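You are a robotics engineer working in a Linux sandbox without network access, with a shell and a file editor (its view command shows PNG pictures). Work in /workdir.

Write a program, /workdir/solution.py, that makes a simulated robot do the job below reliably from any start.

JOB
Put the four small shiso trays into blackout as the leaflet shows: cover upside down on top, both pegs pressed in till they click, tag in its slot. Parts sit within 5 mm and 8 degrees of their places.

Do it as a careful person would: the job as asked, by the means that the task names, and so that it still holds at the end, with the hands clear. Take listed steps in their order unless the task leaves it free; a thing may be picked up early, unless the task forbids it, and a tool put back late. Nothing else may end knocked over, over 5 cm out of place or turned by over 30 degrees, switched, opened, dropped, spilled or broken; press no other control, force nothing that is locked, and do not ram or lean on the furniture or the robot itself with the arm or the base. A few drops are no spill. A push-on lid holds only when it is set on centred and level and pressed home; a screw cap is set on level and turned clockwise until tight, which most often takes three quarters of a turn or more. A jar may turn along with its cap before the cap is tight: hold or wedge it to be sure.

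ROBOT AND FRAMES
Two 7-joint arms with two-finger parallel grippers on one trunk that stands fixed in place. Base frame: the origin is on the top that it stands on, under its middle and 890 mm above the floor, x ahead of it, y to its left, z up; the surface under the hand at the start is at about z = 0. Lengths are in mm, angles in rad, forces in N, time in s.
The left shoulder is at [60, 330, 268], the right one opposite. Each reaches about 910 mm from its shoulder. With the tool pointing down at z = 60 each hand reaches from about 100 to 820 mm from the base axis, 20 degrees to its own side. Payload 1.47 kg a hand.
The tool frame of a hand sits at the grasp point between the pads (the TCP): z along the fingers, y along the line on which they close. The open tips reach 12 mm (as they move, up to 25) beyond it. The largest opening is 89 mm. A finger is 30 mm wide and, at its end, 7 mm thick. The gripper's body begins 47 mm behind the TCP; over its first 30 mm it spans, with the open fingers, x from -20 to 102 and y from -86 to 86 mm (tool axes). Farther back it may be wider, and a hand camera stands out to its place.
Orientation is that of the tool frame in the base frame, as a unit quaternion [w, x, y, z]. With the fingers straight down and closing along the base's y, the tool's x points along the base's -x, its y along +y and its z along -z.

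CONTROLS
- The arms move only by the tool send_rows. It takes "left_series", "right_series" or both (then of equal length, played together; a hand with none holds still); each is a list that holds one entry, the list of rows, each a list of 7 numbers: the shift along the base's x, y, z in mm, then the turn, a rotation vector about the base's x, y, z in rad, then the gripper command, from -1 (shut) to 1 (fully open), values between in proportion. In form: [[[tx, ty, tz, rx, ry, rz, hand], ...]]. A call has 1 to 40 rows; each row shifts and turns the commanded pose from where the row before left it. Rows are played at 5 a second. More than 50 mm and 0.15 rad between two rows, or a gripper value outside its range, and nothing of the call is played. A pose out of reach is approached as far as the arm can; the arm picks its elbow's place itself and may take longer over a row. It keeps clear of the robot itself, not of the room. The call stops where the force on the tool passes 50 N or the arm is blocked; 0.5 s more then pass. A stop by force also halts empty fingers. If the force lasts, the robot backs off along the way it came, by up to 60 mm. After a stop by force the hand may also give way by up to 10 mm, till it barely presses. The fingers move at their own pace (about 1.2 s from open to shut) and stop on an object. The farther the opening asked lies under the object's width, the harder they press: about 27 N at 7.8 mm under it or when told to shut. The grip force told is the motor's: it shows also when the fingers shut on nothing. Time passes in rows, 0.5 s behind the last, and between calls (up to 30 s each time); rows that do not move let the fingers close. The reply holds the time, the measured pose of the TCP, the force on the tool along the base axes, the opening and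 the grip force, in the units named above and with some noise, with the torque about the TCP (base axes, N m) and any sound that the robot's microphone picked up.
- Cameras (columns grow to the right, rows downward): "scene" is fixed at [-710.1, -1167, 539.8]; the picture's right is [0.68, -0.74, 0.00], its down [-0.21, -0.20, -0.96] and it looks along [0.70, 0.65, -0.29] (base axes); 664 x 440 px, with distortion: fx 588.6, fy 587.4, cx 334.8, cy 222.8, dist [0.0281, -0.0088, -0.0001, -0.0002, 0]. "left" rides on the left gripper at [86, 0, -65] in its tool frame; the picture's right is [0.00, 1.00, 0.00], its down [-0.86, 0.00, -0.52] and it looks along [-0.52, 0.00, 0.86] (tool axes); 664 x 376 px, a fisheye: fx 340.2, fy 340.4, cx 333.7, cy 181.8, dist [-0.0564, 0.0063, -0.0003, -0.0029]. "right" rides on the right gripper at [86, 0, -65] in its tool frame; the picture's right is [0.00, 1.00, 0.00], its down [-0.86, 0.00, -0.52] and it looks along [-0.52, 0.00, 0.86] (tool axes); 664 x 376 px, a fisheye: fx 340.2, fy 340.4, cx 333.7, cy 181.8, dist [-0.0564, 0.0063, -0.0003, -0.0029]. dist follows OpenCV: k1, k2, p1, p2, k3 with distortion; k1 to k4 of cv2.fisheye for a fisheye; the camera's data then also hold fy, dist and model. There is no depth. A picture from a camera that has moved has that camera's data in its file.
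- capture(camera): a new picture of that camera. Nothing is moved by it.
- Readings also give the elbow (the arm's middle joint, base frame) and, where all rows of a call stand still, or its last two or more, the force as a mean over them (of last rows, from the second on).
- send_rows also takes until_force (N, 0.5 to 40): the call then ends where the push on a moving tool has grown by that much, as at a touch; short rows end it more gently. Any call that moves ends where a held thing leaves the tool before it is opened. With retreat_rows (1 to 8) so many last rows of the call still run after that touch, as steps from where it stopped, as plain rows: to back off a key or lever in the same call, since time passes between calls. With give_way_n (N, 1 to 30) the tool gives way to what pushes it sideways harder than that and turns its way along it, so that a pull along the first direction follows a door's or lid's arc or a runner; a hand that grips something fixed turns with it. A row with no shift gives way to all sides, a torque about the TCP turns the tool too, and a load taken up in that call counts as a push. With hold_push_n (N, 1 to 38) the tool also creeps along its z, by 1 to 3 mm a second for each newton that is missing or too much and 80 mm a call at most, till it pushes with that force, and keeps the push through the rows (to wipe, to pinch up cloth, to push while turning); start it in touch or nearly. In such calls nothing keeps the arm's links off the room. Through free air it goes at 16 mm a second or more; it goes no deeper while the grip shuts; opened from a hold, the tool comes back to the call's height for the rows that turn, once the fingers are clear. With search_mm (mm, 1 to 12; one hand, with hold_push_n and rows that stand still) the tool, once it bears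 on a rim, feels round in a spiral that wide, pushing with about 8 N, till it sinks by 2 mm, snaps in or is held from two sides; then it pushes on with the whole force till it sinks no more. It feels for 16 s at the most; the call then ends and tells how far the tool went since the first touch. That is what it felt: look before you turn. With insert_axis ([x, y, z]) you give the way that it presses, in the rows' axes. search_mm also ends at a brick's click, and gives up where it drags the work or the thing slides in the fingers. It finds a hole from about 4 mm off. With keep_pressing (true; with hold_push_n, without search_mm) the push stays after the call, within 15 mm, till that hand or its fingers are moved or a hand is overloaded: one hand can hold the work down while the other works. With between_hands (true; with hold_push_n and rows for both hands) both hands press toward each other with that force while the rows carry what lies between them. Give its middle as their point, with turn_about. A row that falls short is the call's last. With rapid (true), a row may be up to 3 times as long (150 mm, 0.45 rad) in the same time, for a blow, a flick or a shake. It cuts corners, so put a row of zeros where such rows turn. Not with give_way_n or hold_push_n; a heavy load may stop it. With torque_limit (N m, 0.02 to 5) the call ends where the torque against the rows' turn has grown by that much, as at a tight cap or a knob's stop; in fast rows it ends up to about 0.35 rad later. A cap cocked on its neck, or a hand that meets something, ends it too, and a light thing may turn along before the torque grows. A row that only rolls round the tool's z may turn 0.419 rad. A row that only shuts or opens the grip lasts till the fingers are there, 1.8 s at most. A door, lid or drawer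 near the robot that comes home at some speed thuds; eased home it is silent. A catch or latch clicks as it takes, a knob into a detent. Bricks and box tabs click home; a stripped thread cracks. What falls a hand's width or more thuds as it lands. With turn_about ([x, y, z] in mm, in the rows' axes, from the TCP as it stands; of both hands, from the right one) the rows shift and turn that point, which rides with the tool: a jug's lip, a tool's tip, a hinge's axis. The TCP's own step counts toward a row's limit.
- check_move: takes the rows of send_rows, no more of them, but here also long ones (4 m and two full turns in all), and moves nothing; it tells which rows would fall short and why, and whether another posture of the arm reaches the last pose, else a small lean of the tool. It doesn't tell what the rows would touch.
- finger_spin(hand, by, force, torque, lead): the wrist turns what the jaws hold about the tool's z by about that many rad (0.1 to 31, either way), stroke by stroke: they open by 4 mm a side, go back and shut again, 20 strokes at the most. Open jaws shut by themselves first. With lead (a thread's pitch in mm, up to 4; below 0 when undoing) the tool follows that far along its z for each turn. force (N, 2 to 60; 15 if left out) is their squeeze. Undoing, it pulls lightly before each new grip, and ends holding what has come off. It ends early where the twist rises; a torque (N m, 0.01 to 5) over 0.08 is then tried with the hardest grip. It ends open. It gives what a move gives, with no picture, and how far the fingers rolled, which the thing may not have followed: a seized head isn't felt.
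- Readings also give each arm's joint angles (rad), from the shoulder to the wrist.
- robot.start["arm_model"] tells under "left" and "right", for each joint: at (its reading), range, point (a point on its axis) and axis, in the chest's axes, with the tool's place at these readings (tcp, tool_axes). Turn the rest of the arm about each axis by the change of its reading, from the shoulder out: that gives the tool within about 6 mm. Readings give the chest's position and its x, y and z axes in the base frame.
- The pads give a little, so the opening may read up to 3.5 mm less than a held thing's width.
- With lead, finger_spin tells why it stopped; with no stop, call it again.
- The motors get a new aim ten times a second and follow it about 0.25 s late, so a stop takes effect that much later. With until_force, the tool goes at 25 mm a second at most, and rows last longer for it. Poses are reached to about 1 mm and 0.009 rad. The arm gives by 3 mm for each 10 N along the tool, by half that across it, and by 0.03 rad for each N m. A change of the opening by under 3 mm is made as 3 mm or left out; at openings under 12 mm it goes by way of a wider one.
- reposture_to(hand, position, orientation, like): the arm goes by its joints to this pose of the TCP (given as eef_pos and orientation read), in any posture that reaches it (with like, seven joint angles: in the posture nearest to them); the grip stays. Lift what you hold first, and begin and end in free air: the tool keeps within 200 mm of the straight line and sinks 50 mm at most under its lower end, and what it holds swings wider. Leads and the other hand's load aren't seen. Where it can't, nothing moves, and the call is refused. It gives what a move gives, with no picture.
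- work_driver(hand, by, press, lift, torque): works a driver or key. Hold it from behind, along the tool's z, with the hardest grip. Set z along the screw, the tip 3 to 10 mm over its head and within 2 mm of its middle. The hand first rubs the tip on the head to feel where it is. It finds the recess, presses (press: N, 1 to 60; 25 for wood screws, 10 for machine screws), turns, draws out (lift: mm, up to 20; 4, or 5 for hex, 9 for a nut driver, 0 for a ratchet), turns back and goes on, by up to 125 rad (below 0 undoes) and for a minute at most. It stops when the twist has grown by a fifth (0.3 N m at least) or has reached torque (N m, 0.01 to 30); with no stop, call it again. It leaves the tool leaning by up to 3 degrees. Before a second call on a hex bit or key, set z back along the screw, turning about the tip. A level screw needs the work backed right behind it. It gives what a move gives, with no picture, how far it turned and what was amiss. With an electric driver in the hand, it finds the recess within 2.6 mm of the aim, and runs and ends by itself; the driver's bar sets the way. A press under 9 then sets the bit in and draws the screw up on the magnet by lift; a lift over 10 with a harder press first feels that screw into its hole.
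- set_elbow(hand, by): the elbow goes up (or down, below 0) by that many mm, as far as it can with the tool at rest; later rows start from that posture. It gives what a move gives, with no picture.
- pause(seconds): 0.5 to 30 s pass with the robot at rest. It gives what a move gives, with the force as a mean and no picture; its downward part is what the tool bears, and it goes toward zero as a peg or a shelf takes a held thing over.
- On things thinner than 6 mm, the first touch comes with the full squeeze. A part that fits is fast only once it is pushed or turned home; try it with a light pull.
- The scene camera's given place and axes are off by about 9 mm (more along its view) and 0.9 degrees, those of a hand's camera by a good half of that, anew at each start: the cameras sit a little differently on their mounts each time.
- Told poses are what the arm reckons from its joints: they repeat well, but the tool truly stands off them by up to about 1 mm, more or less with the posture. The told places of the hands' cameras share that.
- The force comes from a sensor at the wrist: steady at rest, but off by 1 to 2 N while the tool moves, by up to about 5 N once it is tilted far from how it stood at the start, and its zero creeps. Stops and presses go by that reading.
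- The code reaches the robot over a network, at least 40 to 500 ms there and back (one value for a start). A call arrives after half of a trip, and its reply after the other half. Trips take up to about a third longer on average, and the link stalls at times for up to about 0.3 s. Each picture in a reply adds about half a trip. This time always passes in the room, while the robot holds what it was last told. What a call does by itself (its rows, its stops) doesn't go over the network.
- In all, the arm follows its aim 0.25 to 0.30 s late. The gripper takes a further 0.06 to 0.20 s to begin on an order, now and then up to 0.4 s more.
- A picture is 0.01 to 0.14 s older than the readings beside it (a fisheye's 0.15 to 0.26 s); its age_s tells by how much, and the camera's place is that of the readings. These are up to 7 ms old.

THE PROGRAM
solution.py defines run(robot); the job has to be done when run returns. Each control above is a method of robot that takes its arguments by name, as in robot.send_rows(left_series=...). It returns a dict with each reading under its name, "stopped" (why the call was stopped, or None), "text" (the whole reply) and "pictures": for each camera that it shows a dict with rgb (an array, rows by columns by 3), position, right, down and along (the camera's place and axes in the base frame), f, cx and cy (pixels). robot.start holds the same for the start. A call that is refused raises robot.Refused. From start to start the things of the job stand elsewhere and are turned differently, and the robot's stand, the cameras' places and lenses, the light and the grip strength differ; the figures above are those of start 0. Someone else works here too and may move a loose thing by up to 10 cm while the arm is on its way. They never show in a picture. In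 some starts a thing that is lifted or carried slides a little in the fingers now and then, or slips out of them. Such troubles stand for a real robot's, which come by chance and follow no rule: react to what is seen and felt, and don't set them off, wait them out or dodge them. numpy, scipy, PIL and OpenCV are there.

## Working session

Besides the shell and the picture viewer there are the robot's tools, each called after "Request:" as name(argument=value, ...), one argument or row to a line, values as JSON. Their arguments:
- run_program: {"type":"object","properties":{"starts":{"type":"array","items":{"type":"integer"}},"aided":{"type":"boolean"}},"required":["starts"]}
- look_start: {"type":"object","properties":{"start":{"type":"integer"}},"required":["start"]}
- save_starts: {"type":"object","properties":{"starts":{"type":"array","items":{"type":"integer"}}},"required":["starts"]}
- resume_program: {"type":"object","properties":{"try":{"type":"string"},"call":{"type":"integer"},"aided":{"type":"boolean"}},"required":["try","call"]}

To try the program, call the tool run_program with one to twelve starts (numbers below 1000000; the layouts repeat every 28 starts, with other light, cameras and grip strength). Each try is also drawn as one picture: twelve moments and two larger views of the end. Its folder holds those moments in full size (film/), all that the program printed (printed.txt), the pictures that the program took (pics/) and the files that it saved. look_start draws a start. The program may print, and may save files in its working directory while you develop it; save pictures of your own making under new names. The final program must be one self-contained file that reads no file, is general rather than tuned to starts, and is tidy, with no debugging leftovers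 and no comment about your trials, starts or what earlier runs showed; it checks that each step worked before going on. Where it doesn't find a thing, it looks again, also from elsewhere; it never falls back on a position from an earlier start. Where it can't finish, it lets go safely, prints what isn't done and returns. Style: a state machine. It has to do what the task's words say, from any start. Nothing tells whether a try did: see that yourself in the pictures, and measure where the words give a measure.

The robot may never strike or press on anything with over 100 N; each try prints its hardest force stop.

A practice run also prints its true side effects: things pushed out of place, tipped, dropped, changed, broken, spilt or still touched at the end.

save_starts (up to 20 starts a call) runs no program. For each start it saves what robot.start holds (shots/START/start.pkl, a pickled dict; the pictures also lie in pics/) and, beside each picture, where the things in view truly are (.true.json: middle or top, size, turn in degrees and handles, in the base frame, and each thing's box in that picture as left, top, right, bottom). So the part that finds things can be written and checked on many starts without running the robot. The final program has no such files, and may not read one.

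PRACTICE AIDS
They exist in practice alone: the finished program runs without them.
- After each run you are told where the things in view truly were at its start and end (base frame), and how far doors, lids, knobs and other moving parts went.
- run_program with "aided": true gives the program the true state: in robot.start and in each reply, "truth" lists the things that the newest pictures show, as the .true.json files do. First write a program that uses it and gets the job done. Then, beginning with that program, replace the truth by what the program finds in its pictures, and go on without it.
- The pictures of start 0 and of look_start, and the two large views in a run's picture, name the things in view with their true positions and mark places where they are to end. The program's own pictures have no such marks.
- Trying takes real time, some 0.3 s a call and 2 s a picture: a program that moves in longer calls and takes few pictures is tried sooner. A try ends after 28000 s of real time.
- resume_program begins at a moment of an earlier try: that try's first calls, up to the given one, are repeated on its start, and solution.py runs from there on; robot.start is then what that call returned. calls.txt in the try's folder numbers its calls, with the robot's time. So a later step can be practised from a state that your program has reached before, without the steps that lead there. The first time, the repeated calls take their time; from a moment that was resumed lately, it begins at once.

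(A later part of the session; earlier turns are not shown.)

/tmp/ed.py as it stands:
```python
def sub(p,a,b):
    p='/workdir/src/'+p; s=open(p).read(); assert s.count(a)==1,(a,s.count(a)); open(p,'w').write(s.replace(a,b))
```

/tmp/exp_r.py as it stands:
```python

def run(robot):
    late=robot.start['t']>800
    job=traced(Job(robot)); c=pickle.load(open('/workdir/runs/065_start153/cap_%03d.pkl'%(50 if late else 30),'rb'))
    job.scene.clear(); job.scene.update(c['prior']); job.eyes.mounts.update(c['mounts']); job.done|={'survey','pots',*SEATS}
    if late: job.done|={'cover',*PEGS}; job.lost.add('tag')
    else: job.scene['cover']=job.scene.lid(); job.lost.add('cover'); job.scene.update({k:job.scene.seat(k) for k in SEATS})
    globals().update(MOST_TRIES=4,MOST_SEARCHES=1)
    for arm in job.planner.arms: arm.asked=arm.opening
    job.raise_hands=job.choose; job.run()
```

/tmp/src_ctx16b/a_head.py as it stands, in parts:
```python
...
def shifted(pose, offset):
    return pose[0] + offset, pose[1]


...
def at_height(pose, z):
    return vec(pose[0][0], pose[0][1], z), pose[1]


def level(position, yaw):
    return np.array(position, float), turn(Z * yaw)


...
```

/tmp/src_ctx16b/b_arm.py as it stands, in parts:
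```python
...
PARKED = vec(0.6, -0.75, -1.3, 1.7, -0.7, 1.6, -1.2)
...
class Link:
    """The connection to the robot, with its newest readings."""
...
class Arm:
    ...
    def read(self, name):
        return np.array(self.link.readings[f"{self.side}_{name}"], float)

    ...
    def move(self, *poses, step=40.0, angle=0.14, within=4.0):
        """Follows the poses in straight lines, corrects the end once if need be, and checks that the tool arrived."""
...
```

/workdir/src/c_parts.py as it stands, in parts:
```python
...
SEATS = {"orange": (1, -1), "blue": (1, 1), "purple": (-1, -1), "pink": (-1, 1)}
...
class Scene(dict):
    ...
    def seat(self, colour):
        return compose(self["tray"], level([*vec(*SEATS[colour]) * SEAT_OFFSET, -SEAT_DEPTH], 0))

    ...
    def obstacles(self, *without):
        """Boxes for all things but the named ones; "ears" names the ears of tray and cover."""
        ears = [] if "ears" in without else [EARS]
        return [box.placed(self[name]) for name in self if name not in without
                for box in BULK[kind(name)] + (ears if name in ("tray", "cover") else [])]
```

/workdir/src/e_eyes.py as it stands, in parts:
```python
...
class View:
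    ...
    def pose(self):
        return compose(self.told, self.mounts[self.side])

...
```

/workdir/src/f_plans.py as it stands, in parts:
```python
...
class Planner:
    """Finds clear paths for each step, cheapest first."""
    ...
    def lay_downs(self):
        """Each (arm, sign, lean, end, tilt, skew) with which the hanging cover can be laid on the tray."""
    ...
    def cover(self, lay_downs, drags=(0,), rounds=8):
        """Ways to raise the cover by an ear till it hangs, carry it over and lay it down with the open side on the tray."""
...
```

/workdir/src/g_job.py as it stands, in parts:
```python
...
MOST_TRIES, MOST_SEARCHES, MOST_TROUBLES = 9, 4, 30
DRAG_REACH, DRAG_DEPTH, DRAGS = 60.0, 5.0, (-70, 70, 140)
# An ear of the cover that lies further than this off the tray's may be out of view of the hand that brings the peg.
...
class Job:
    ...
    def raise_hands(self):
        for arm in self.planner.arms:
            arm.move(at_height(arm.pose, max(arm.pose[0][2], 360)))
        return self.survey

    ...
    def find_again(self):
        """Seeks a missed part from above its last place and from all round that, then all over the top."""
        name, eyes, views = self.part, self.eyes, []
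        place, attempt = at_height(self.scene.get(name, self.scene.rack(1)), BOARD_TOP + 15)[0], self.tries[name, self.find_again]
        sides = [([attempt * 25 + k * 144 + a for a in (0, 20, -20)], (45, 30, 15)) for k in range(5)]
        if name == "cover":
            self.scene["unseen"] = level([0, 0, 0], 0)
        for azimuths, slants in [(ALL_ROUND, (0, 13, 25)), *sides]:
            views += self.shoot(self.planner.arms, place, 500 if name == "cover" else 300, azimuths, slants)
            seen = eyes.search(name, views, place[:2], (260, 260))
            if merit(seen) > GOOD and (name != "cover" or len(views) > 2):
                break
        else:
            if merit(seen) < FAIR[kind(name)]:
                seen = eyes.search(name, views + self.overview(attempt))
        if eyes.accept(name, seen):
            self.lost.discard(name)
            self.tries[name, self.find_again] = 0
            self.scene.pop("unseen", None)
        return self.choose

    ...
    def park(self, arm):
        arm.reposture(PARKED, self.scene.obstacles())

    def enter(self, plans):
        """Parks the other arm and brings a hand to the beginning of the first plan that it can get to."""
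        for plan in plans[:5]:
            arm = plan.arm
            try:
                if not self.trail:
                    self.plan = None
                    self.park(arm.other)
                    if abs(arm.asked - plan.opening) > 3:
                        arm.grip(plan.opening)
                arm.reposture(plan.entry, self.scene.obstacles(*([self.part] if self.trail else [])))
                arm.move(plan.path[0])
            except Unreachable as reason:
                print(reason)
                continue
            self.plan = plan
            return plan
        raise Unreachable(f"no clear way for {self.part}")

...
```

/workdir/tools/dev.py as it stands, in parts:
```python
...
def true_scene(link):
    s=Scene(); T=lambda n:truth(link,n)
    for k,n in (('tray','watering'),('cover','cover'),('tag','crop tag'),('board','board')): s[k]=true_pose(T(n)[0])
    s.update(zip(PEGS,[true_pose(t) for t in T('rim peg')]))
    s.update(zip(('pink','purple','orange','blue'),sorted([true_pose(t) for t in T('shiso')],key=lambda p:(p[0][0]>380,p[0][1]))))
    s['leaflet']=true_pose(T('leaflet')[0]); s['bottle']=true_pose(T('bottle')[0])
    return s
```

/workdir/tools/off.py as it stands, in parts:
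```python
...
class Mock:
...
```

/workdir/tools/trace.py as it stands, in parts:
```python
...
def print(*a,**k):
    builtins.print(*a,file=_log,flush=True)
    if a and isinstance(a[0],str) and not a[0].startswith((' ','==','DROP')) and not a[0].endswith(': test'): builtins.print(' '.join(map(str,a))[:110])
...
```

```bash
cd /workdir; cat src/f_plans.py
```

```text
# ---------------------------------------------------------------- planning the steps
# The choice of each option is a function that gives its path for the scene as last seen.

# By how much the fingers open wider than what they are to grip.
PLAY = {"pot": 26, "cover": 14.5, "peg": 8, "tag": 11}
POT_OPENING, EAR_OPENING = KNOB_WIDTH + PLAY["pot"], EAR_WIDTH + PLAY["cover"]
LOADS = {"pot": POT_SPHERES, "cover": COVER_SPHERES, "peg": PEG_SPHERES, "tag": TAG_SPHERES}
READY, CARRY_HEIGHT = 65.0, 100.0
# Pinched by an ear, the cover turns in the fingers under its weight; friction holds it between two angles.
DROOP, HANGING = 64 * DEG, 97 * DEG
# Pinched deep by upright fingers, it sags by this much and locks.
SAG = 20 * DEG
COVER_HANG, TRIP_OVERLAP = EAR_END + HOLE, 5.0
RAISED, TRIPPED = 6, 11
EASY = 3.3
# A peg that is let go with its point raised by this much comes to lie.
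TIPPING = 35 * DEG
Flip = collections.namedtuple("Flip", "sign lean half tilt drag reach end last_tilt skew long_way bends height")


def option(path_of, penalty, *arguments):
    def choice():
        return path_of(*arguments)
    choice.arguments = arguments
    return choice, choice(), penalty


def visit(tool, lengthwise=False):
    """Tool poses: ready, at work, withdrawn; the fingers come from above, or along their own length."""
    ready = backed(tool, READY) if lengthwise else shifted(tool, Z * READY)
    return [ready, tool, ready]


def pick_and_place(start, goal, grasp, lift, detour=0.0):
    """Tool poses: ready, grasp, lifted, on the way, over the goal, at the goal, withdrawn."""
    first, last = compose(start, grasp), compose(goal, grasp)
    up, over = (shifted(tool, Z * max(lift - part[0][2], 45)) for tool, part in ((first, start), (last, goal)))
    return [shifted(first, Z * READY), first, up, shifted(between(up, over, 0.5), X * detour), over, last, shifted(last, Z * READY)]


def raising(cover, lean, tilt, drag):
    """Stations (cover, grasp angle) on which its +y ear is lifted round the other one, which follows by `drag`, till it hangs.

    The fingers start `tilt` off upright, leaning away from the cover, and end leaning by `lean` toward its open side."""
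    (position, axes), up = cover, cover[1][2, 2] > 0
    sense, droop = (1, DROOP) if up else (-1, np.pi - HANGING)
    foot = position + axes @ (vec(0, -158, -TRAY_DEPTH) if up else vec(0, -EAR_END, 0))
    chord, out = position + axes @ PIVOT - foot, unit(axes[:, 1] * [1, 1, 0])
    slope, rise, roll = np.arcsin(unit(chord)[2]), np.arcsin(axes[2, 1]), -np.arctan(axes[2, 0] / axes[2, 2])
    first = np.clip(sense * (90 * DEG - tilt - rise), -112 * DEG, 35 * DEG)
    stations = [(cover, first)]
    for fraction, free in ((0.35, False), (0.7, False), (1, False), (1, True)):
        angle = slope + max(droop - slope, 0) * fraction
        length = np.interp(fraction, [0, 1], [np.linalg.norm(chord), COVER_HANG + 12])
        pivot = foot + (out * np.cos(angle) + Z * np.sin(angle)) * length + out * drag * fraction
        if free:
            pivot[2] = max(foot[2], 75 if leans(cover) else BOARD_TOP) + COVER_HANG + 25
        grasp = np.clip(first - sense * (angle - rise), -90 * DEG, 35 * DEG)
        stations.append((raised(pivot, -out * sense, angle if up else np.pi - angle, roll * (1 - fraction)), grasp))
    return stations + [(raised(pivot, -out * sense, HANGING), hanging_grasp(lean))]


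def hanging_grasp(lean):
    return lean + 90 * DEG - HANGING


def laying(tray, lean, end, tilt, skew):
    """Stations on which the hanging cover trips over the end of one ear of the tray and comes down toward `end`.

    With `skew` it comes down turned about that ear's hole."""
    facing = turn(Z * skew) @ tray[1][:, 1] * end
    trip, stations = tray[0] - tray[1][:, 1] * end * HOLE - facing * (EAR_END - HOLE), []
    for angle, back in zip(vec(83, 83, 68, 52, 36, 22, 10, abs(skew) / DEG / 8) * DEG, (22, 0, 0, 0, 0, 0, 0, 0)):
        length = COVER_HANG - np.interp(angle / DEG, [20, 60], [0, TRIP_OVERLAP])
        pivot = trip + (facing * np.cos(angle) + Z * np.sin(angle)) * length + (Z * np.cos(angle) - facing * np.sin(angle)) * EAR_THICK / 2
        grasp = np.interp(angle / DEG, [0, 83], [tilt - 90 * DEG, hanging_grasp(lean)])
        stations.append((raised(pivot - facing * back, facing, np.pi - angle), grasp))
    return stations


def swing_between(a, b, long_way):
    swing = wrap(bearing(b[1][:, 2]) - bearing(a[1][:, 2]))
    return swing - 2 * np.pi * np.sign(swing) * long_way


def carrying(first, last, long_way, bends, height):
    """Stations between two hanging ones, with the cover's lower end at `height`.

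    `bends` has two rows (x, y, turn) by which the way leaves the straight one."""
    (a, angle), (b, _) = first, last
    swing = swing_between(a, b, long_way)
    return [((vec(*(a[0] + (b[0] - a[0]) * f)[:2] + bend[:2], height + EAR_END), turn(Z * (swing * f + bend[2])) @ a[1]), angle)
            for f, bend in zip((0, 1 / 3, 2 / 3, 1), np.pad(bends, ((1, 1), (0, 0))))]


def ear_path(stations, sign, reach=EAR_REACH):
    poses = [compose(pose, ear_grasp(angle, sign, reach)) for pose, angle in stations]
    return [shifted(poses[0], Z * READY), *poses, shifted(poses[-1], Z * READY)]


def peg_pinches(peg):
    """Sets of (grasp, penalty) by which a loose peg is moved, each with the width that it grips; the plainest first."""
    lean, low, high = peg_lean(peg), 2.0, BOARD_TOP + 1.5
    rounds = [(0, low), (90, low)], [(0, 5.5), (90, 5.5)], [(angle, low) for angle in (20, -20, 75, 105, 40, -40)], [(90, high)]
    for ways in rounds if abs(lean) < 15 * DEG else ([(0, low)], [(0, high)]):
        for tilt, (angle, height) in itertools.product(vec(0, 12, 25, 45, 55) * DEG, ways):
            offsets = (0, -6, 6, -11, 11) if tilt == 0 else (0, -3, 3, -6) if angle else (0, -3, 3, -6, 6)
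            yield [(compose(leaning(-lean), peg_pinch(angle * DEG + half, offset, tilt, sign, height)), abs(offset) / 25 + abs(np.sin(2 * angle * DEG)))
                   for offset in offsets for sign in (1, -1) for half in ((0, np.pi) if tilt else (0,))], np.ptp(peg_outline(angle * DEG))


def tag_pinches():
    """The same for the tag: by its faces, by the plate's edges or by the stem."""
    yield [(face_grasp(angle * DEG, sign), 0) for angle in range(0, 360, 30) for sign in (1, -1)], TAG_THICK
    for tilts in ((0,), (20, -20), (40, -40)):
        yield [(lying_tag_grasp(tilt * DEG, sign), 0) for tilt in tilts for sign in (1, -1)], TAG_WIDTH
        yield [(lying_tag_grasp(tilt * DEG, sign, np.interp(tilt, [-20, 0, 20], [8, 5, 17]), STEM_WIDTH), 0.5) for tilt in tilts for sign in (1, -1)], STEM_WIDTH


def room_for(spheres, obstacles):
    return min((box.distance(spheres[:, :3]) - spheres[:, 3]).min() for box in obstacles)


def cheapest(plans, count=6):
    return list(itertools.islice(plans, count))


def cost_of(pair):
    return pair[0].cost + pair[1].cost + 0.1 * np.abs(pair[0].exit - pair[1].entry).max()


class Planner:
    """Finds clear paths for each step, cheapest first."""

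    def __init__(self, link, scene):
        self.link, self.scene = link, scene
        self.arms = list(link.arms.values())

    def supposing(self, name, pose):
        """A planner for the scene with one thing elsewhere."""
        return Planner(self.link, Scene(self.scene, **{name: pose}))

    def either_arm(self, options, obstacles, opening, guesses=8):
        return sorted((p for arm in self.arms for p in arm.plans(options, obstacles, opening, guesses=guesses)), key=lambda p: p.cost)

    def transfers(self, options, obstacles, opening, load_of):
        """The best ways to carry a part along paths from `pick_and_place`."""
        return cheapest(p for p in self.either_arm(options, obstacles, opening) if p.carries(load_of(p), 2, 4, obstacles))

    def view(self, arms, target, distance, azimuths, slants):
        """Ways to have a hand's camera look at a point, so far off the vertical; the azimuth is the side on which it rides."""
        def path(azimuth, slant):
            axes = turn(Z * azimuth) @ turn(Y * (slant - CAMERA_SLANT)) @ np.diag([1.0, -1.0, -1.0])
            return [(target - axes @ (CAMERA_PLACE + distance * CAMERA_AIM), axes)]

        options = [option(path, k / 2, azimuth * DEG, slant * DEG) for azimuth in azimuths for k, slant in enumerate(slants)]
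        return sorted((p for arm in arms for p in arm.plans(options, self.scene.obstacles(), FULL_OPENING, guesses=16)), key=lambda p: p.cost)

    def pot(self, colour):
        scene = self.scene

        def path(azimuth, tilt, sign, quarter, detour):
            grasp = compose(level([0, 0, 0], azimuth), knob_grasp(tilt, sign))
            return pick_and_place(scene[colour], spun(scene.seat(colour), quarter), grasp, CARRY_HEIGHT, detour)

        def load_of(plan):
            return placed(POT_SPHERES, compose(inverse(plan.path[1]), scene[colour]))

        twist = yaw_of(scene[colour]) - yaw_of(scene["tray"])
        quarters = [q for q in np.arange(4) * 90 * DEG if abs(wrap(q - twist)) < 130 * DEG]
        for tilts, detours in (([0], [0, -80]), ([0, 25 * DEG], [0, 110]), ([0, 25 * DEG, 40 * DEG], [-150, 0, 200])):
            options = [option(path, tilt + abs(detour) / 400 + 0.2 * abs(wrap(quarter - twist)), azimuth, tilt, sign, quarter, detour)
                       for azimuth in np.arange(0, 360, 30) * DEG for tilt in tilts for sign in ((1, -1) if tilt else (1,))
                       for quarter in quarters for detour in detours]
            plans = self.transfers(options, scene.obstacles(colour), POT_OPENING, load_of)
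            if plans and (plans[0].cost < 1.6 or len(tilts) > 1):
                break
        return plans

    def lay_downs(self):
        """Each (arm, sign, lean, end, tilt, skew) with which the hanging cover can be laid on the tray."""
        obstacles, found = self.scene.obstacles("ears", "cover"), []
        for skews in ([0], [-5 * DEG, 5 * DEG], [-10 * DEG, 10 * DEG]):
            for arm, sign, lean in itertools.product(self.arms, (1, -1), vec(-20, 5, 30) * DEG):
                options = [(way, ear_path(laying(self.scene["tray"], lean, *way), sign)[1:], 0)
                           for way in itertools.product((1, -1), (0, 25 * DEG), skews)]
                load = placed(COVER_SPHERES, inverse(ear_grasp(hanging_grasp(lean), sign)))
                ways = {p.choice for p in arm.plans(options, obstacles, EAR_OPENING, guesses=20) if p.carries(load, 0, 1, [])}
                found += [(arm, sign, lean, *way) for way in sorted(ways)]
            if found:
                break
        return found

    def raisings(self, covers, arm, sign, lean, drags=(0,)):
        """Plans to raise the cover from any of these poses; their choice is (index, half turn, tilt, drag, reach of the fingers)."""
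        if covers[0][1][2, 2] > 0:
            tilts, reaches = (55, 65, 35, 80) if leans(covers[0]) else (55, 65), (EAR_REACH,)
        else:
            tilts, reaches = (0, 25, 50) if leans(covers[0]) else (0, 25), (EAR_REACH, 5.5, 2.8)
        options = [((k, half, tilt, drag, reach), ear_path(raising(spun(covers[k], half), lean, tilt, drag), sign, reach)[:-1], (tilt - tilts[0] * DEG))
                   for k, half, tilt, drag, reach in itertools.product(range(len(covers)), (0, np.pi), vec(*tilts) * DEG, drags, reaches)]
        return arm.plans(options, self.scene.obstacles("ears", "cover"), EAR_OPENING, guesses=20 if len(covers) == 1 else 4)

    def cover(self, lay_downs, drags=(0,), rounds=8):
        """Ways to raise the cover by an ear till it hangs, carry it over and lay it down with the open side on the tray."""
        scene, rng = self.scene, self.link.rng
        obstacles, hindrances = scene.obstacles("ears", "cover"), scene.obstacles("cover") + ROBOT_STAND

        def stations(flip):
            rise = raising(spun(scene["cover"], flip.half), flip.lean, flip.tilt, flip.drag)
            fall = laying(scene["tray"], flip.lean, flip.end, flip.last_tilt, flip.skew)
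            return rise + carrying(rise[-1], fall[0], flip.long_way, flip.bends, flip.height) + fall

        def path(flip):
            return ear_path(stations(flip), flip.sign, flip.reach)

        def free(poses):
            swept = [placed(COVER_SPHERES, between(a, b, f)) for a, b in zip(poses, poses[1:]) for f in np.linspace(0, 1, 5)]
            return room_for(np.vstack(swept), hindrances) > 0

        def clear_of_arms(plan):
            flip, = plan.choice.arguments
            return plan.carries(placed(COVER_SPHERES, inverse(ear_grasp(hanging_grasp(flip.lean), flip.sign))), RAISED, TRIPPED, [])

        ends = []
        for grip, falls in itertools.groupby(lay_downs, lambda way: way[:3]):
            deepest = {way[:3]: way for way in sorted(p.choice[1:] for p in self.raisings([scene["cover"]], *grip, drags))}
            ends += [(*grip, *rise, *fall[3:]) for fall in falls for rise in deepest.values()]
        plans = []
        for attempt in range(rounds if ends else 0):
            bends = (rng.normal(0, 1, (2, 3)) * vec(70, 50, 0.4) + vec(30, 0, 0)) * (attempt % 4 > 0)
            options = {arm: [] for arm in self.arms}
            for (arm, *way), long_way in itertools.product(ends, (False, True)):
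                for height in (40, 100, 160):
                    flip = Flip(*way, long_way, bends, height)
                    poses = [pose for pose, _ in stations(flip)[RAISED - 1:TRIPPED]]
                    swing = abs(swing_between(poses[0], poses[-1], long_way))
                    if swing < 4.8 and free(poses[:-1]):
                        length = sum(np.linalg.norm(a[0] - b[0]) for a, b in zip(poses, poses[1:])) + 3 * abs(flip.drag)
                        options[arm].append(option(path, swing / 5 + length / 800 + (flip.tilt + flip.last_tilt - 1) * 1.2 + EAR_REACH - flip.reach, flip))
                        break
            for arm in self.arms:
                plans += cheapest(filter(clear_of_arms, arm.plans(options[arm], obstacles, EAR_OPENING)), 2)
            if plans and min(p.cost for p in plans) < 2.8 + 0.15 * attempt:
                break
        return sorted(plans, key=lambda p: p.cost)

    def free_spots(self, name, xs, yaws, room):
        """Poses on the board with room to spare for a lying peg, the open cover, or the tag as it rests now."""
        scene, part = self.scene, self.scene[name]
        axes = LYING if name in PEGS else np.eye(3) if name == "cover" else scene.resting(name, part)[1]
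        spots = [scene.resting(name, compose(scene["board"], (vec(x, y, 0), turn(Z * yaw) @ axes)))
                 for x in xs for y in np.arange(-420, 421, 60) for yaw in yaws]
        others = scene.obstacles(name, "board") + scene.fittings()
        return [spot for spot in spots if room_for(placed(LOADS[kind(name)], spot), others) > room
                and np.linalg.norm(spot[0] - part[0]) + 100 * np.linalg.norm(rotvec(spot[1] @ part[1].T)) > 25]

    def cover_shift(self, lay_downs):
        """Ways to carry the cover, open side up, to a place from which it can be laid on the tray."""
        scene, now = self.scene, self.scene["cover"]
        spots = self.free_spots("cover", (-20, 30), np.arange(0, 180, 22.5) * DEG, 12)
        ease = {}
        for grip in {way[:3] for way in lay_downs} if spots else ():
            for p in self.raisings(spots, *grip):
                ease[p.choice[0]] = min(p.cost, ease.get(p.choice[0], np.inf))

        def path(k, half, goal_half, sign, lift):
            grasp = ear_grasp(90 * DEG, sign, 11, -3.5)
            return pick_and_place(spun(scene["cover"], half), spun(spots[k], goal_half), grasp, lift)

        def load_of(plan):
            held = inverse(ear_grasp(90 * DEG, plan.choice.arguments[3], 11, -3.5))
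            sagging = compose(held, (PIVOT - turn(X * SAG) @ PIVOT, turn(X * SAG)))
            return np.vstack([placed(COVER_SPHERES, held), placed(COVER_SPHERES, sagging)])

        best = sorted(ease, key=lambda k: ease[k] + np.linalg.norm(spots[k][0] - now[0]) / 500)
        for k in best[:14]:
            options = [option(path, abs(wrap(yaw_of(now) + half - yaw_of(spots[k]) - goal_half)) / 3 + lift / 200, k, half, goal_half, sign, lift)
                       for half in (0, np.pi) for goal_half in (0, np.pi) for sign in (1, -1) for lift in (170, 235)]
            plans = self.transfers(options, scene.obstacles("ears", "cover"), EAR_OPENING, load_of)
            if plans and self.supposing("cover", spots[k]).cover(lay_downs, rounds=4):
                return plans
        return []

    def picks(self, name, grasps, width, turns=((0, 0),)):
        """The best plans to take a small part, in one list for each arm and each of the pairs (grasp, penalty).

        The turns are pairs (angle about the part's z, penalty). Nothing else may be in the fingers' way as they close."""
        def path(grasp, angle, lengthwise=False):
            return visit(compose(spun(self.scene[name], angle), grasp), lengthwise)

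        obstacles, opening = self.scene.obstacles(name), width + PLAY[kind(name)]
        closing = np.vstack([hand_spheres(gap) for gap in np.linspace(HEAD_WIDTH if name in PEGS else width, opening, 3)])
        under = self.scene.middle(name) - Z * (SMALL[kind(name)] / 2 + 4)
        around, options, groups = [box for box in obstacles if box.distance(under) > 0], [], collections.defaultdict(list)
        for (grasp, penalty), (angle, cost) in itertools.product(grasps, turns):
            tool = path(grasp, angle)[1]
            room = room_for(placed(closing, tool), around)
            if room > 1:
                overhung = room_for(np.vstack([placed(closing, shifted(tool, Z * height)) for height in (10, 20, 45)]), around) < 0
                options.append(option(path, penalty + cost + max(0, 4.5 - room) / 2.5 + overhung / 2, grasp, angle, overhung))
        for plan in self.either_arm(options, obstacles, opening, 12):
            groups[plan.arm, id(plan.choice.arguments[0])].append(plan)
        return [cheapest(plans, 3) for plans in groups.values()]

    def pinches(self, name):
        """Such lists for a part that is only to be moved."""
        part, found = self.scene[name], []
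        turns = [(angle * DEG, 0) for angle in (range(0, 360, 30) if name in PEGS and peg_lean(part) > 80 * DEG else [0])]
        for grasps, width in tag_pinches() if name == "tag" else peg_pinches(part):
            found += self.picks(name, grasps, width, turns)
            if sum(plans[0].cost < EASY / 2 for plans in found) > (20 if len(turns) > 1 else 1):
                break
        return sorted(found, key=lambda plans: plans[0].cost)[:24]

    def deliveries(self, name, picks, goal, turns=((0, 0),)):
        """Pairs of a pick and a plan that sets the part at `goal()`; the arm may change its posture in between."""
        def path(grasp, angle):
            return visit(compose(spun(goal(), angle), grasp))

        obstacles, pairs = self.scene.obstacles(name, "ears"), []
        for plans in picks:
            options = [option(path, cost, plans[0].choice.arguments[0], angle) for angle, cost in turns]
            pairs += itertools.product(plans, cheapest(plans[0].arm.plans(options, obstacles, plans[0].opening), 3))
        return sorted(pairs, key=cost_of)

    def upright(self, name, goal):
        """Ways to stand a peg or the tag in the hole where it has the pose `goal()` once it is home."""
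        def grasps(grasp, tilts, penalty):
            return [(grasp(tilt * DEG, sign), tilt * penalty) for tilt in tilts for sign in (1, -1)]

        if name == "tag":
            turns = [(0, 0), (np.pi, 0)]
            if lies(self.scene[name]) or self.scene.propped(self.scene[name]):
                return self.deliveries(name, self.picks(name, grasps(lying_tag_grasp, (32, 45, 56), 0), TAG_WIDTH), goal, turns)
            return self.deliveries(name, self.picks(name, grasps(standing_tag_grasp, (0, 20, 35, 50, 62), 1 / 40), TAG_THICK, turns), goal, turns)
        if stands(self.scene[name]):
            picks = self.picks(name, grasps(standing_peg_grasp, (0, 22, 45), 1 / 30), HEAD_WIDTH, [(angle * DEG, 0) for angle in range(0, 360, 30)])
        else:
            picks = self.picks(name, grasps(lying_peg_grasp, (32, 45), 0), HEAD_WIDTH)
        turns = [(angle * DEG, abs(angle) / 80) for angle in range(-120, 121, 20)]
        return self.deliveries(name, picks, lambda: shifted(goal(), Z * PEG_PROUD), turns)

    def shift(self, name, goal):
        """Ways to lay a loose peg or the tag at a place from which it can be stood at `goal()`; a leaning peg tips over there."""
        part, picks = self.scene[name], self.pinches(name)
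        lean = np.clip(peg_lean(part), -TIPPING, TIPPING) * (name in PEGS)
        spots = self.free_spots(name, (-50, 30), np.arange(0, 360, 90) * DEG, 70) if picks else []
        spots.sort(key=lambda spot: np.linalg.norm(spot[0] - goal()[0]) + np.linalg.norm(spot[0] - part[0]) / 2)
        ways = []
        for spot in spots[:48]:
            onward = self.supposing(name, spot).upright(name, goal)
            if onward and cost_of(onward[0]) < EASY - 0.3:
                pairs = self.deliveries(name, picks, functools.partial(shifted, compose(spot, leaning(lean)), Z * 9 * abs(lean) / TIPPING))
                ways += [pairs] * bool(pairs)
                if len(ways) > 3 or pairs and cost_of(pairs[0]) < EASY:
                    break
        return min(ways, key=lambda pairs: cost_of(pairs[0]), default=[])

    def shoves(self, name, way):
        """Options for the shut fingers' tips to push a small part along a way; only their narrow side does not ride up on the flat tag."""
        scene, hand, ahead = self.scene, hand_spheres(0), unit(way)
        obstacles, own = scene.obstacles(name), [box.placed(scene[name]) for box in BULK[kind(name)]]
        floor = max(scene.floor(name, scene.middle(name) + ahead * along) for along in (-45, -20, 0))
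        backs, options = np.arange(63, -9, -3), []

        def path(offset, azimuth, tilt, spin):
            first = compose(at_height(level(scene.middle(name) + offset, azimuth), floor + 1), tips_on(Z * 0, tilt, spin))
            return [backed(first, READY), first, shifted(first, way), backed(shifted(first, way), READY)]

        if name == "tag" and lies(scene[name]):
            leans = [(0, 0, 0), (0, 0, 180), *itertools.product((90, -90), [25], (90, 270))]
        else:
            leans = [*itertools.product([0], [0], range(0, 360, 90)), *itertools.product(range(0, 360, 45), (12, 25, 45, 60), range(0, 360, 90))]
        for side, (azimuth, tilt, spin) in itertools.product((0, -7, 7), vec(*leans) * DEG + X * bearing(way)):
            offset = np.cross(Z, ahead) * side
            spheres = placed(hand, path(offset, azimuth, tilt, spin)[1])
            gaps = np.min([box.distance(spheres[:, :3] - backs[:, None, None] * ahead) - spheres[:, 3] for box in own], (0, 2))
            offset -= ahead * backs[np.argmax(gaps[1:] < 3)]
            if gaps[0] > 3 > 0 > gaps.min() and room_for(placed(hand, path(offset, azimuth, tilt, spin)[1]), obstacles) > 0:
                options.append(option(path, tilt + abs(side) / 10, offset, azimuth, tilt, spin))
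        return options

    def push(self, name, _goal):
        """Ways to push a small part out to where the fingers get round it."""
        scene, part, ways = self.scene, self.scene[name], []
        others = scene.obstacles(name, "board") + scene.fittings() + ROBOT_STAND
        for angle, length in itertools.product(yaw_of(scene["tray"]) + np.arange(0, 360, 15) * DEG, (45, 90, 150)):
            way = heading(angle) * length
            rooms = [room_for(placed(LOADS[kind(name)], shifted(part, way * f)), others) for f in np.linspace(0, 1, 7)]
            onward = self.supposing(name, scene.resting(name, shifted(part, way * (1 - 6 / length))))
            if min(rooms) > min(rooms[0], 0) - 3 and onward.scene.ledge(name) <= 0:
                ways.append((length / 100 - min(rooms[-1], 40) / 20, way, onward))
        for _, way, onward in sorted(ways, key=lambda way: way[0]):
            plans = cheapest(p for p in self.either_arm(self.shoves(name, way), scene.obstacles(name), 0, 4) if p.cost < 1.5 * EASY)
            if plans and onward.pinches(name):
                return plans
        return []

    def press(self, name, end):
        """Ways to press on the head of a peg that stands in its hole."""
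        def path(azimuth, tilt, spin):
            return visit(compose(spun(self.scene.hole(end), azimuth), tips_on(Z * HEAD_LENGTH, tilt, spin)))

        options = [option(path, tilt / 15, azimuth * DEG, tilt * DEG, spin)
                   for azimuth in range(-120, 121, 30) for tilt in (0, 20, 40) for spin in (0, np.pi)]
        return cheapest(self.either_arm(options, self.scene.obstacles(name), 0))
```

```bash
cd /workdir; cat runs/064_start153/printed.txt | head -40; grep -n -i "left the tool" runs/064_start153/calls.txt | head; sed -n 1,3p runs/064_start153/calls.txt | cut -c1-200; for d in runs/06[14]_*; do echo $d $(grep -c . $d/printed.txt) $(grep -i "lay_cover\|shift_cover" $d/printed.txt | grep -i "left the\|slip" | cut -c1-100); done; cat tools/trace.py
```

```text
seat_pot: stopped in row 6 (left hand): the held thing left the tool; the commanded pose is now the measured one
lay_cover: the left hand fell short of its aim
lay_cover: stopped in row 29 (left hand): the held thing left the tool; the commanded pose is now the measured one
no free route for the left arm
place_peg: no way to take peg 1
place_peg: no way to take peg 1
place_peg: no way to take peg 1
place_peg: no way to take peg 1
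place_peg: no way to take peg 1
place_peg: no way to take peg 1
Not done: peg 1, tag
1 1.7 s send_rows
2 3.6 s send_rows
3 5.3 s reposture_to
runs/061_start130 1
runs/061_start131 9
runs/061_start132 2
runs/061_start133 2
runs/061_start134 2
runs/061_start135 3 lay_cover: stopped in row 9 (right hand): the held thing left the tool; the commanded pose is now th
runs/061_start136 4 lay_cover: stopped in row 9 (right hand): the held thing left the tool; the commanded pose is now th lay_cover: stopped in row 16 (right hand): the held thing left the tool; the commanded pose is now t
runs/061_start137 1
runs/061_start138 1
runs/061_start139 5
runs/061_start140 3
runs/061_start141 2
runs/064_start142 2
runs/064_start143 1
runs/064_start144 2
runs/064_start145 5 lay_cover: stopped in row 9 (right hand): the held thing left the tool; the commanded pose is now th
runs/064_start146 8 lay_cover: stopped in row 4 (right hand): the held thing left the tool; the commanded pose is now th lay_cover: stopped in row 7 (right hand): the held thing left the tool; the commanded pose is now th
runs/064_start147 1
runs/064_start148 4 lay_cover: stopped in row 11 (right hand): the held thing left the tool; the commanded pose is now t
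runs/064_start149 1
runs/064_start150 2
runs/064_start151 1
runs/064_start152 1
runs/064_start153 11 lay_cover: stopped in row 29 (left hand): the held thing left the tool; the commanded pose is now th

import builtins
_log=open('log.txt','w')
def print(*a,**k):
    builtins.print(*a,file=_log,flush=True)
    if a and isinstance(a[0],str) and not a[0].startswith((' ','==','DROP')) and not a[0].endswith(': test'): builtins.print(' '.join(map(str,a))[:110])
def traced(job):
    link=job.link; oc=link.call; cpu=[time.process_time()]
    def call(name,**k):
        h=k.get('hand') or ('left' if 'left_series' in k else 'right'); arm=link.arms[h]; q0=arm.posture; t0=link.readings['t']+time.process_time()-cpu[0]
        try: return oc(name,**k)
        except Unreachable as e:
            print('      REFUSED',name,h,q0,k.get('like') and np.array(k['like']),e); name='pause'; raise
        finally:
            r=link.readings; cpu[0]=time.process_time()
            extra=[l.replace("the force on the tool changed by as much as was asked; the commanded pose now lies on the row's line, as far along as the tool got",'TOUCH') for l in r['text'].split('\n') if not l.startswith(('left_','right_','t:','chest','left joints','right joints','stops so far','head pan'))]
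            if name=='reposture_to': print('      GLIDE',h,round(r['t']-t0,2),round(np.abs(arm.posture-q0).max(),2),round(np.abs(arm.posture-k['like']).max(),2),q0.round(2).tolist(),arm.posture.round(2).tolist())
            if name!='pause' and (extra or 'until_force' in k or name=='send_rows' and np.abs(arm.force).max()>5):
                print('     ',name,h,k.get('until_force',''),r['t'],r[h+'_eef_pos'],'F',r[h+'_wrist_force'],'w',r[h+'_gripper_width'],extra)
    link.call=call
    for nm in ('survey','calibrate','seat_pot','check_pots','lay_cover','check_cover','shift_cover','place_peg','shift_part','place_tag','peg_to_rack','peg_to_tray','press_peg','insert_tag','check_all','recover','seek','gauge_hang','find_again','push_part'):
        def wrap_(f,nm=nm):
            def g(*a,**k):
                print('==',nm,job.part,link.readings['t'],*([a[0][0]] if nm in('seek',) else []))
                r=f(*a,**k)
                if nm=='gauge_hang': print('    hang',r)
                return r
            g.__name__=nm; return g
        if hasattr(job,nm): setattr(job,nm,wrap_(getattr(job,nm)))
    oe=job.enter
    def enter(plans):
        p=oe(plans); print('   plan',p.arm.side,round(p.cost,1),'tilt',round(np.arccos(min(1,-p.path[min(1,len(p.path)-1)][1][2,2]))/DEG),'args',[np.round(np.array(a,float),2).tolist() for b in getattr(p.choice,'arguments',()) for a in (b[:10]+b[11:] if isinstance(b,Flip) else [b[0]] if isinstance(b,tuple) else [b])]); return p
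    job.enter=enter
    return job
def run(robot):
    traced(Job(robot)).run()
```

```bash
cd /workdir; ls tools; grep -l DROP tools/* /tmp/*.py 2>/dev/null; cat tools/dev.py | head -60; ls runs/064_start145 runs/064_start145/pics | head -80
```

```text
ba.py
base.py
base2.py
cam.py
cm.py
dev.py
exp_base.py
exp_cover.py
exp_drop.py
exp_job.py
exp_push.py
exp_small.py
g.py
geo.py
hang.py
kin0.py
leaf.py
lg.sh
m1.py
mk.sh
mont.py
off.py
reg.sh
regress.py
rsum.py
sect.sh
summ.py
trace.py
trace_eyes.py
truth_eyes.py
verdict.py
vis.py
tools/exp_cover.py
tools/exp_drop.py
tools/exp_small.py
tools/trace.py


# ---- dev helpers
import pickle, time
np.set_printoptions(suppress=True,precision=2,linewidth=200)
def truth(link,name):
    return [t for t in link.readings['truth'] if name in t['name'] and 'trigger' not in t['name']]
def tshow(link,*names):
    for n in names:
        for a in truth(link,n): print('   TRUE',a['name'],a['centre'],a['yaw'],a['tilt'],a['foot_top_z'])
def show(arm,tag=''):
    r=arm.link.readings;h=arm.side
    snd=[l for l in r['text'].split('\n') if 'sound' in l or 'click' in l or 'thud' in l]
    print(tag,h,r['t'],r[h+'_eef_pos'],r['stopped'],'F',r[h+'_wrist_force'],'M',r[h+'_moment'],'w',r[h+'_gripper_width'],r[h+'_finger_force'],'q',np.round(r[h+'_joint angles'],2).tolist(),snd)
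_n=[0]
def snap(link,cam,name=None):
    link.call('pause',seconds=.5)
    r=link.robot.capture(camera=cam); r['state']=link.readings; _n[0]+=1
    pickle.dump(r,open(f'cap_{name or _n[0]}.pkl','wb'))
    if 'truth' in r: link.readings=dict(link.readings,truth=r['truth'])
    return r
def true_pose(t,flipped=False):
    n,c,y=t['name'],np.array(t['centre'],float),t['yaw']*DEG
    if 'watering' in n: return level(c-heading(y-90*DEG)*9+Z*20,y-90*DEG)
    if 'cover' in n: return compose(level(c-Z*20,y-90*DEG),TURNED_OVER) if t['tilt']>90 or flipped else level(c+Z*20,y-90*DEG)
    if 'shiso' in n: return level([c[0],c[1],c[2]-31.5],y)
    if 'tag' in n: return level(c-Z*25,y-90*DEG)
    if 'board' in n: return level([c[0],c[1],8],y+90*DEG)
    if 'leaflet' in n: return level((c-heading(y+90*DEG)*97)*[1,1,0],y+90*DEG)
    if 'bottle' in n: return level(c*[1,1,0],0)
    if 'peg' in n:
        if t['tilt']<30: return level(c,y)
        a=heading(y+90*DEG); return c,np.column_stack([Z,np.cross(a,Z),a])
def true_scene(link):
    s=Scene(); T=lambda n:truth(link,n)
    for k,n in (('tray','watering'),('cover','cover'),('tag','crop tag'),('board','board')): s[k]=true_pose(T(n)[0])
    s.update(zip(PEGS,[true_pose(t) for t in T('rim peg')]))
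    s.update(zip(('pink','purple','orange','blue'),sorted([true_pose(t) for t in T('shiso')],key=lambda p:(p[0][0]>380,p[0][1]))))
    s['leaflet']=true_pose(T('leaflet')[0]); s['bottle']=true_pose(T('bottle')[0])
    return s
runs/064_start145:
calls.txt
film
film.png
pics
printed.txt
solution.py

runs/064_start145/pics:
000_left.json
000_left.png
000_right.json
000_right.png
000_scene.json
000_scene.png
014_left.json
014_left.png
019_left.json
019_left.png
027_left.json
027_left.png
038_left.json
038_left.png
043_left.json
043_left.png
056_right.json
056_right.png
062_right.json
062_right.png
071_right.json
071_right.png
078_right.json
078_right.png
092_left.json
092_left.png
100_left.json
100_left.png
106_left.json
106_left.png
118_right.json
118_right.png
122_right.json
122_right.png
129_right.json
129_right.png
138_right.json
138_right.png
150_right.json
150_right.png
158_right.json
158_right.png
169_left.json
169_left.png
187_left.json
187_left.png
195_left.json
195_left.png
206_left.json
206_left.png
214_left.json
214_left.png
221_left.json
221_left.png
232_left.json
232_left.png
240_left.json
240_left.png
247_left.json
247_left.png
258_left.json
258_left.png
266_left.json
266_left.png
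271_left.json
271_left.png
282_right.json
282_right.png
300_right.json
300_right.png
307_right.json
```

```bash
cd /workdir; cat tools/exp_cover.py; echo ----; cat tools/off.py | head -70; echo; cat tools/verdict.py | head -40; cat /tmp/ed.py
```

```text
def run(robot):
    globals().update(MOST_TRIES=7)
    job=traced(Job(robot)); oc=job.carry; st=dict(left=2,plan=None)
    def carry(*poses,**pace):
        if job.part!='cover' or not isinstance(job.plan.choice.arguments[0],Flip): return oc(*poses,**pace)
        if st['plan'] is not job.plan:
            rng=st.setdefault('rng',np.random.default_rng(int(abs(job.scene['tray'][0][1])*100)))
            st.update(plan=job.plan,k=1,at=rng.uniform(3.8,10.5) if st['left'] else 99); st['left']=max(0,st['left']-1)
        n=st['at']-st['k']; st['k']+=len(poses)
        if n>=len(poses): return oc(*poses,**pace)
        arm=job.plan.arm; P=[arm.pose,*poses]; i=int(n)
        oc(*poses[:i],between(P[i],P[i+1],n-i),**pace); arm.grip(34); job.link.rest(1.5)
        r=job.link.robot.capture(camera='scene')
        print('DROP %.1f'%st['at'],[(t['centre'],t['yaw'],t['tilt']) for t in r.get('truth',[]) if 'cover' in t['name']])
        raise Slipped('test')
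    job.carry=carry
    job.run()
----
"""offline helpers: library + mock robot"""
import glob,pickle,json
src=''.join(open(f).read() for f in sorted(glob.glob('/workdir/src/[a-y]_*.py')))
exec(src+open('/workdir/tools/dev.py').read())
np.set_printoptions(suppress=True,precision=2,linewidth=200)
class Mock:
    class Refused(Exception): pass
    def __init__(s,k):
        s.start=pickle.load(open(f'/workdir/shots/{k}/start.pkl','rb'))
        T={}
        for f in glob.glob(f'/workdir/shots/{k}/pics/*.true.json'):
            j=json.load(open(f))
            for t in (j if isinstance(j,list) else j['things']): T[(t['name'],tuple(t['centre']))]=t
        s.start['truth']=list(T.values())

"""short verdict for runs: python3 tools/verdict.py 044"""
import glob,sys,re
for d in sorted(glob.glob(f'/workdir/runs/{sys.argv[1]}_start*'),key=lambda d:int(d.split('start')[1])):
    print(d.split('/')[-1],' | '.join(l.strip()[:60] for l in open(d+'/printed.txt') if l.strip()))
def sub(p,a,b):
    p='/workdir/src/'+p; s=open(p).read(); assert s.count(a)==1,(a,s.count(a)); open(p,'w').write(s.replace(a,b))
```

```bash
cd /workdir; cp -r src /tmp/src_ctx17a; cat > /tmp/t_rise.py <<'EOF'
import sys
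exec(open('/workdir/tools/off.py').read())
for k in map(int,sys.argv[1:]):
    link=Link(Mock(k)); 
    try: s=true_scene(link)
    except Exception as e: print(k,'no scene',e); continue
    for c in SEATS: s[c]=s.seat(c)
    pl=Planner(link,s)
    plans=pl.cover(pl.lay_downs())
    if not plans: print(k,'no plan'); continue
    p=plans[0]; arm=p.arm; out=[]
    for i in range(2,len(p.path)-1):
        q=p.postures[p.marks[i]]; pose=arm.chain.pose(q)
        up=shifted(pose,p.retreat)
        r=arm.plans([(None,[pose,up],0)],[],40,start=q)
        if not r: out.append('R!'); continue
        q=r[0].exit; pose=arm.chain.pose(q)
        if pose[0][2]>355: out.append('hi'); continue
        r=arm.plans([(None,[pose,at_height(pose,360)],0)],s.obstacles('cover'),40,start=q)
        out.append('%d%s'%(pose[0][2],'+' if r else '-'))
    print(k,arm.side,' '.join(out),'parked z',arm.chain.pose(PARKED)[0].round(),flush=True)
EOF
nproc; for a in "0 1 2 3" "4 5 6 7" "8 9 10 11" "12 13 14 15"; do OMP_NUM_THREADS=1 OPENBLAS_NUM_THREADS=1 python3 /tmp/t_rise.py $a & done; wait
```

```text
2
0 right 221+ 302+ 351+ hi hi hi hi hi hi hi hi hi 349+ 296+ 237+ 181+ 133+ parked z [ 234. -784.  338.]
4 right 221+ 302+ 351+ hi hi hi hi hi hi hi hi hi 347+ 294+ 237+ 181+ 133+ parked z [ 233. -784.  338.]
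8 no plan
9 right 221+ 302+ 351+ hi hi hi hi hi hi hi hi hi 351+ 297+ 238+ 182+ 133+ parked z [ 233. -784.  338.]
12 right 221+ 302+ 351+ hi hi hi hi hi hi hi hi hi 349+ 296+ 237+ 181+ 133+ parked z [ 233. -784.  338.]
1 right 221+ 302+ 351+ hi hi hi hi hi hi hi hi hi 349+ 296+ 237+ 181+ 133+ parked z [ 233. -784.  338.]
5 right 221+ 302+ 351+ hi hi hi hi hi hi hi hi hi 349+ 296+ 237+ 181+ 133+ parked z [ 233. -784.  338.]
10 right 221+ 302+ 351+ hi hi hi hi hi hi hi hi hi 347+ 294+ 237+ 181+ 133+ parked z [ 233. -784.  338.]
6 right 219+ 300+ 348+ hi hi hi hi hi hi hi hi hi 347+ 294+ 237+ 181+ 133+ parked z [ 233. -784.  338.]
11 right 221- 302+ 351+ hi hi hi hi hi hi hi hi hi 351+ 297+ 238+ 182+ 133+ parked z [ 233. -784.  337.]
13 no plan
14 no plan
15 right 221+ 302+ 351+ hi hi hi hi hi hi hi hi hi 347+ 294+ 237+ 181+ 133+ parked z [ 233. -784.  338.]
7 right 221+ 302+ 351+ hi hi hi hi hi hi hi hi hi 349+ 296+ 237+ 181+ 133+ parked z [ 233. -784.  338.]
2 right 221- 302+ 351+ hi hi hi hi hi hi hi hi hi 351+ 297+ 238+ 182+ 133+ parked z [ 233. -784.  338.]
3 right 221+ 302+ 351+ hi hi hi hi hi hi hi hi hi 351+ 297+ 238+ 182+ 133+ parked z [ 234. -784.  338.]
```

```bash
cd /workdir; cat > /tmp/e1.py <<'EOF'
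exec(open('/tmp/ed.py').read())
sub('g_job.py','''DRAG_REACH, DRAG_DEPTH, DRAGS =''','''CLEAR_HEIGHT = 360.0
DRAG_REACH, DRAG_DEPTH, DRAGS =''')
sub('g_job.py','max(arm.pose[0][2], 360)','max(arm.pose[0][2], CLEAR_HEIGHT)')
sub('g_job.py','''        if name == "cover":
            self.scene["unseen"] = level([0, 0, 0], 0)
''','''        if name == "cover":
            self.stand_clear()
''')
sub('g_job.py','''    def enter(self, plans):
''','''    def stand_clear(self):
        """Lifts a low hand straight up, or else parks it, and then keeps the arms above all that may lie on the top."""
        for arm in (arm for arm in self.planner.arms if arm.pose[0][2] < CLEAR_HEIGHT - 30):
            path = [arm.pose, at_height(arm.pose, CLEAR_HEIGHT)]
            if arm.plans([(None, path, 0)], self.scene.obstacles("unseen", "cover"), arm.opening, start=arm.posture):
                arm.move(path[1])
            else:
                self.park(arm)
        self.scene["unseen"] = level([0, 0, 0], 0)

    def enter(self, plans):
''')
EOF
python3 /tmp/e1.py; tools/mk.sh tools/trace.py tools/trace_eyes.py /tmp/exp_r.py
```

```text
(no output)
```

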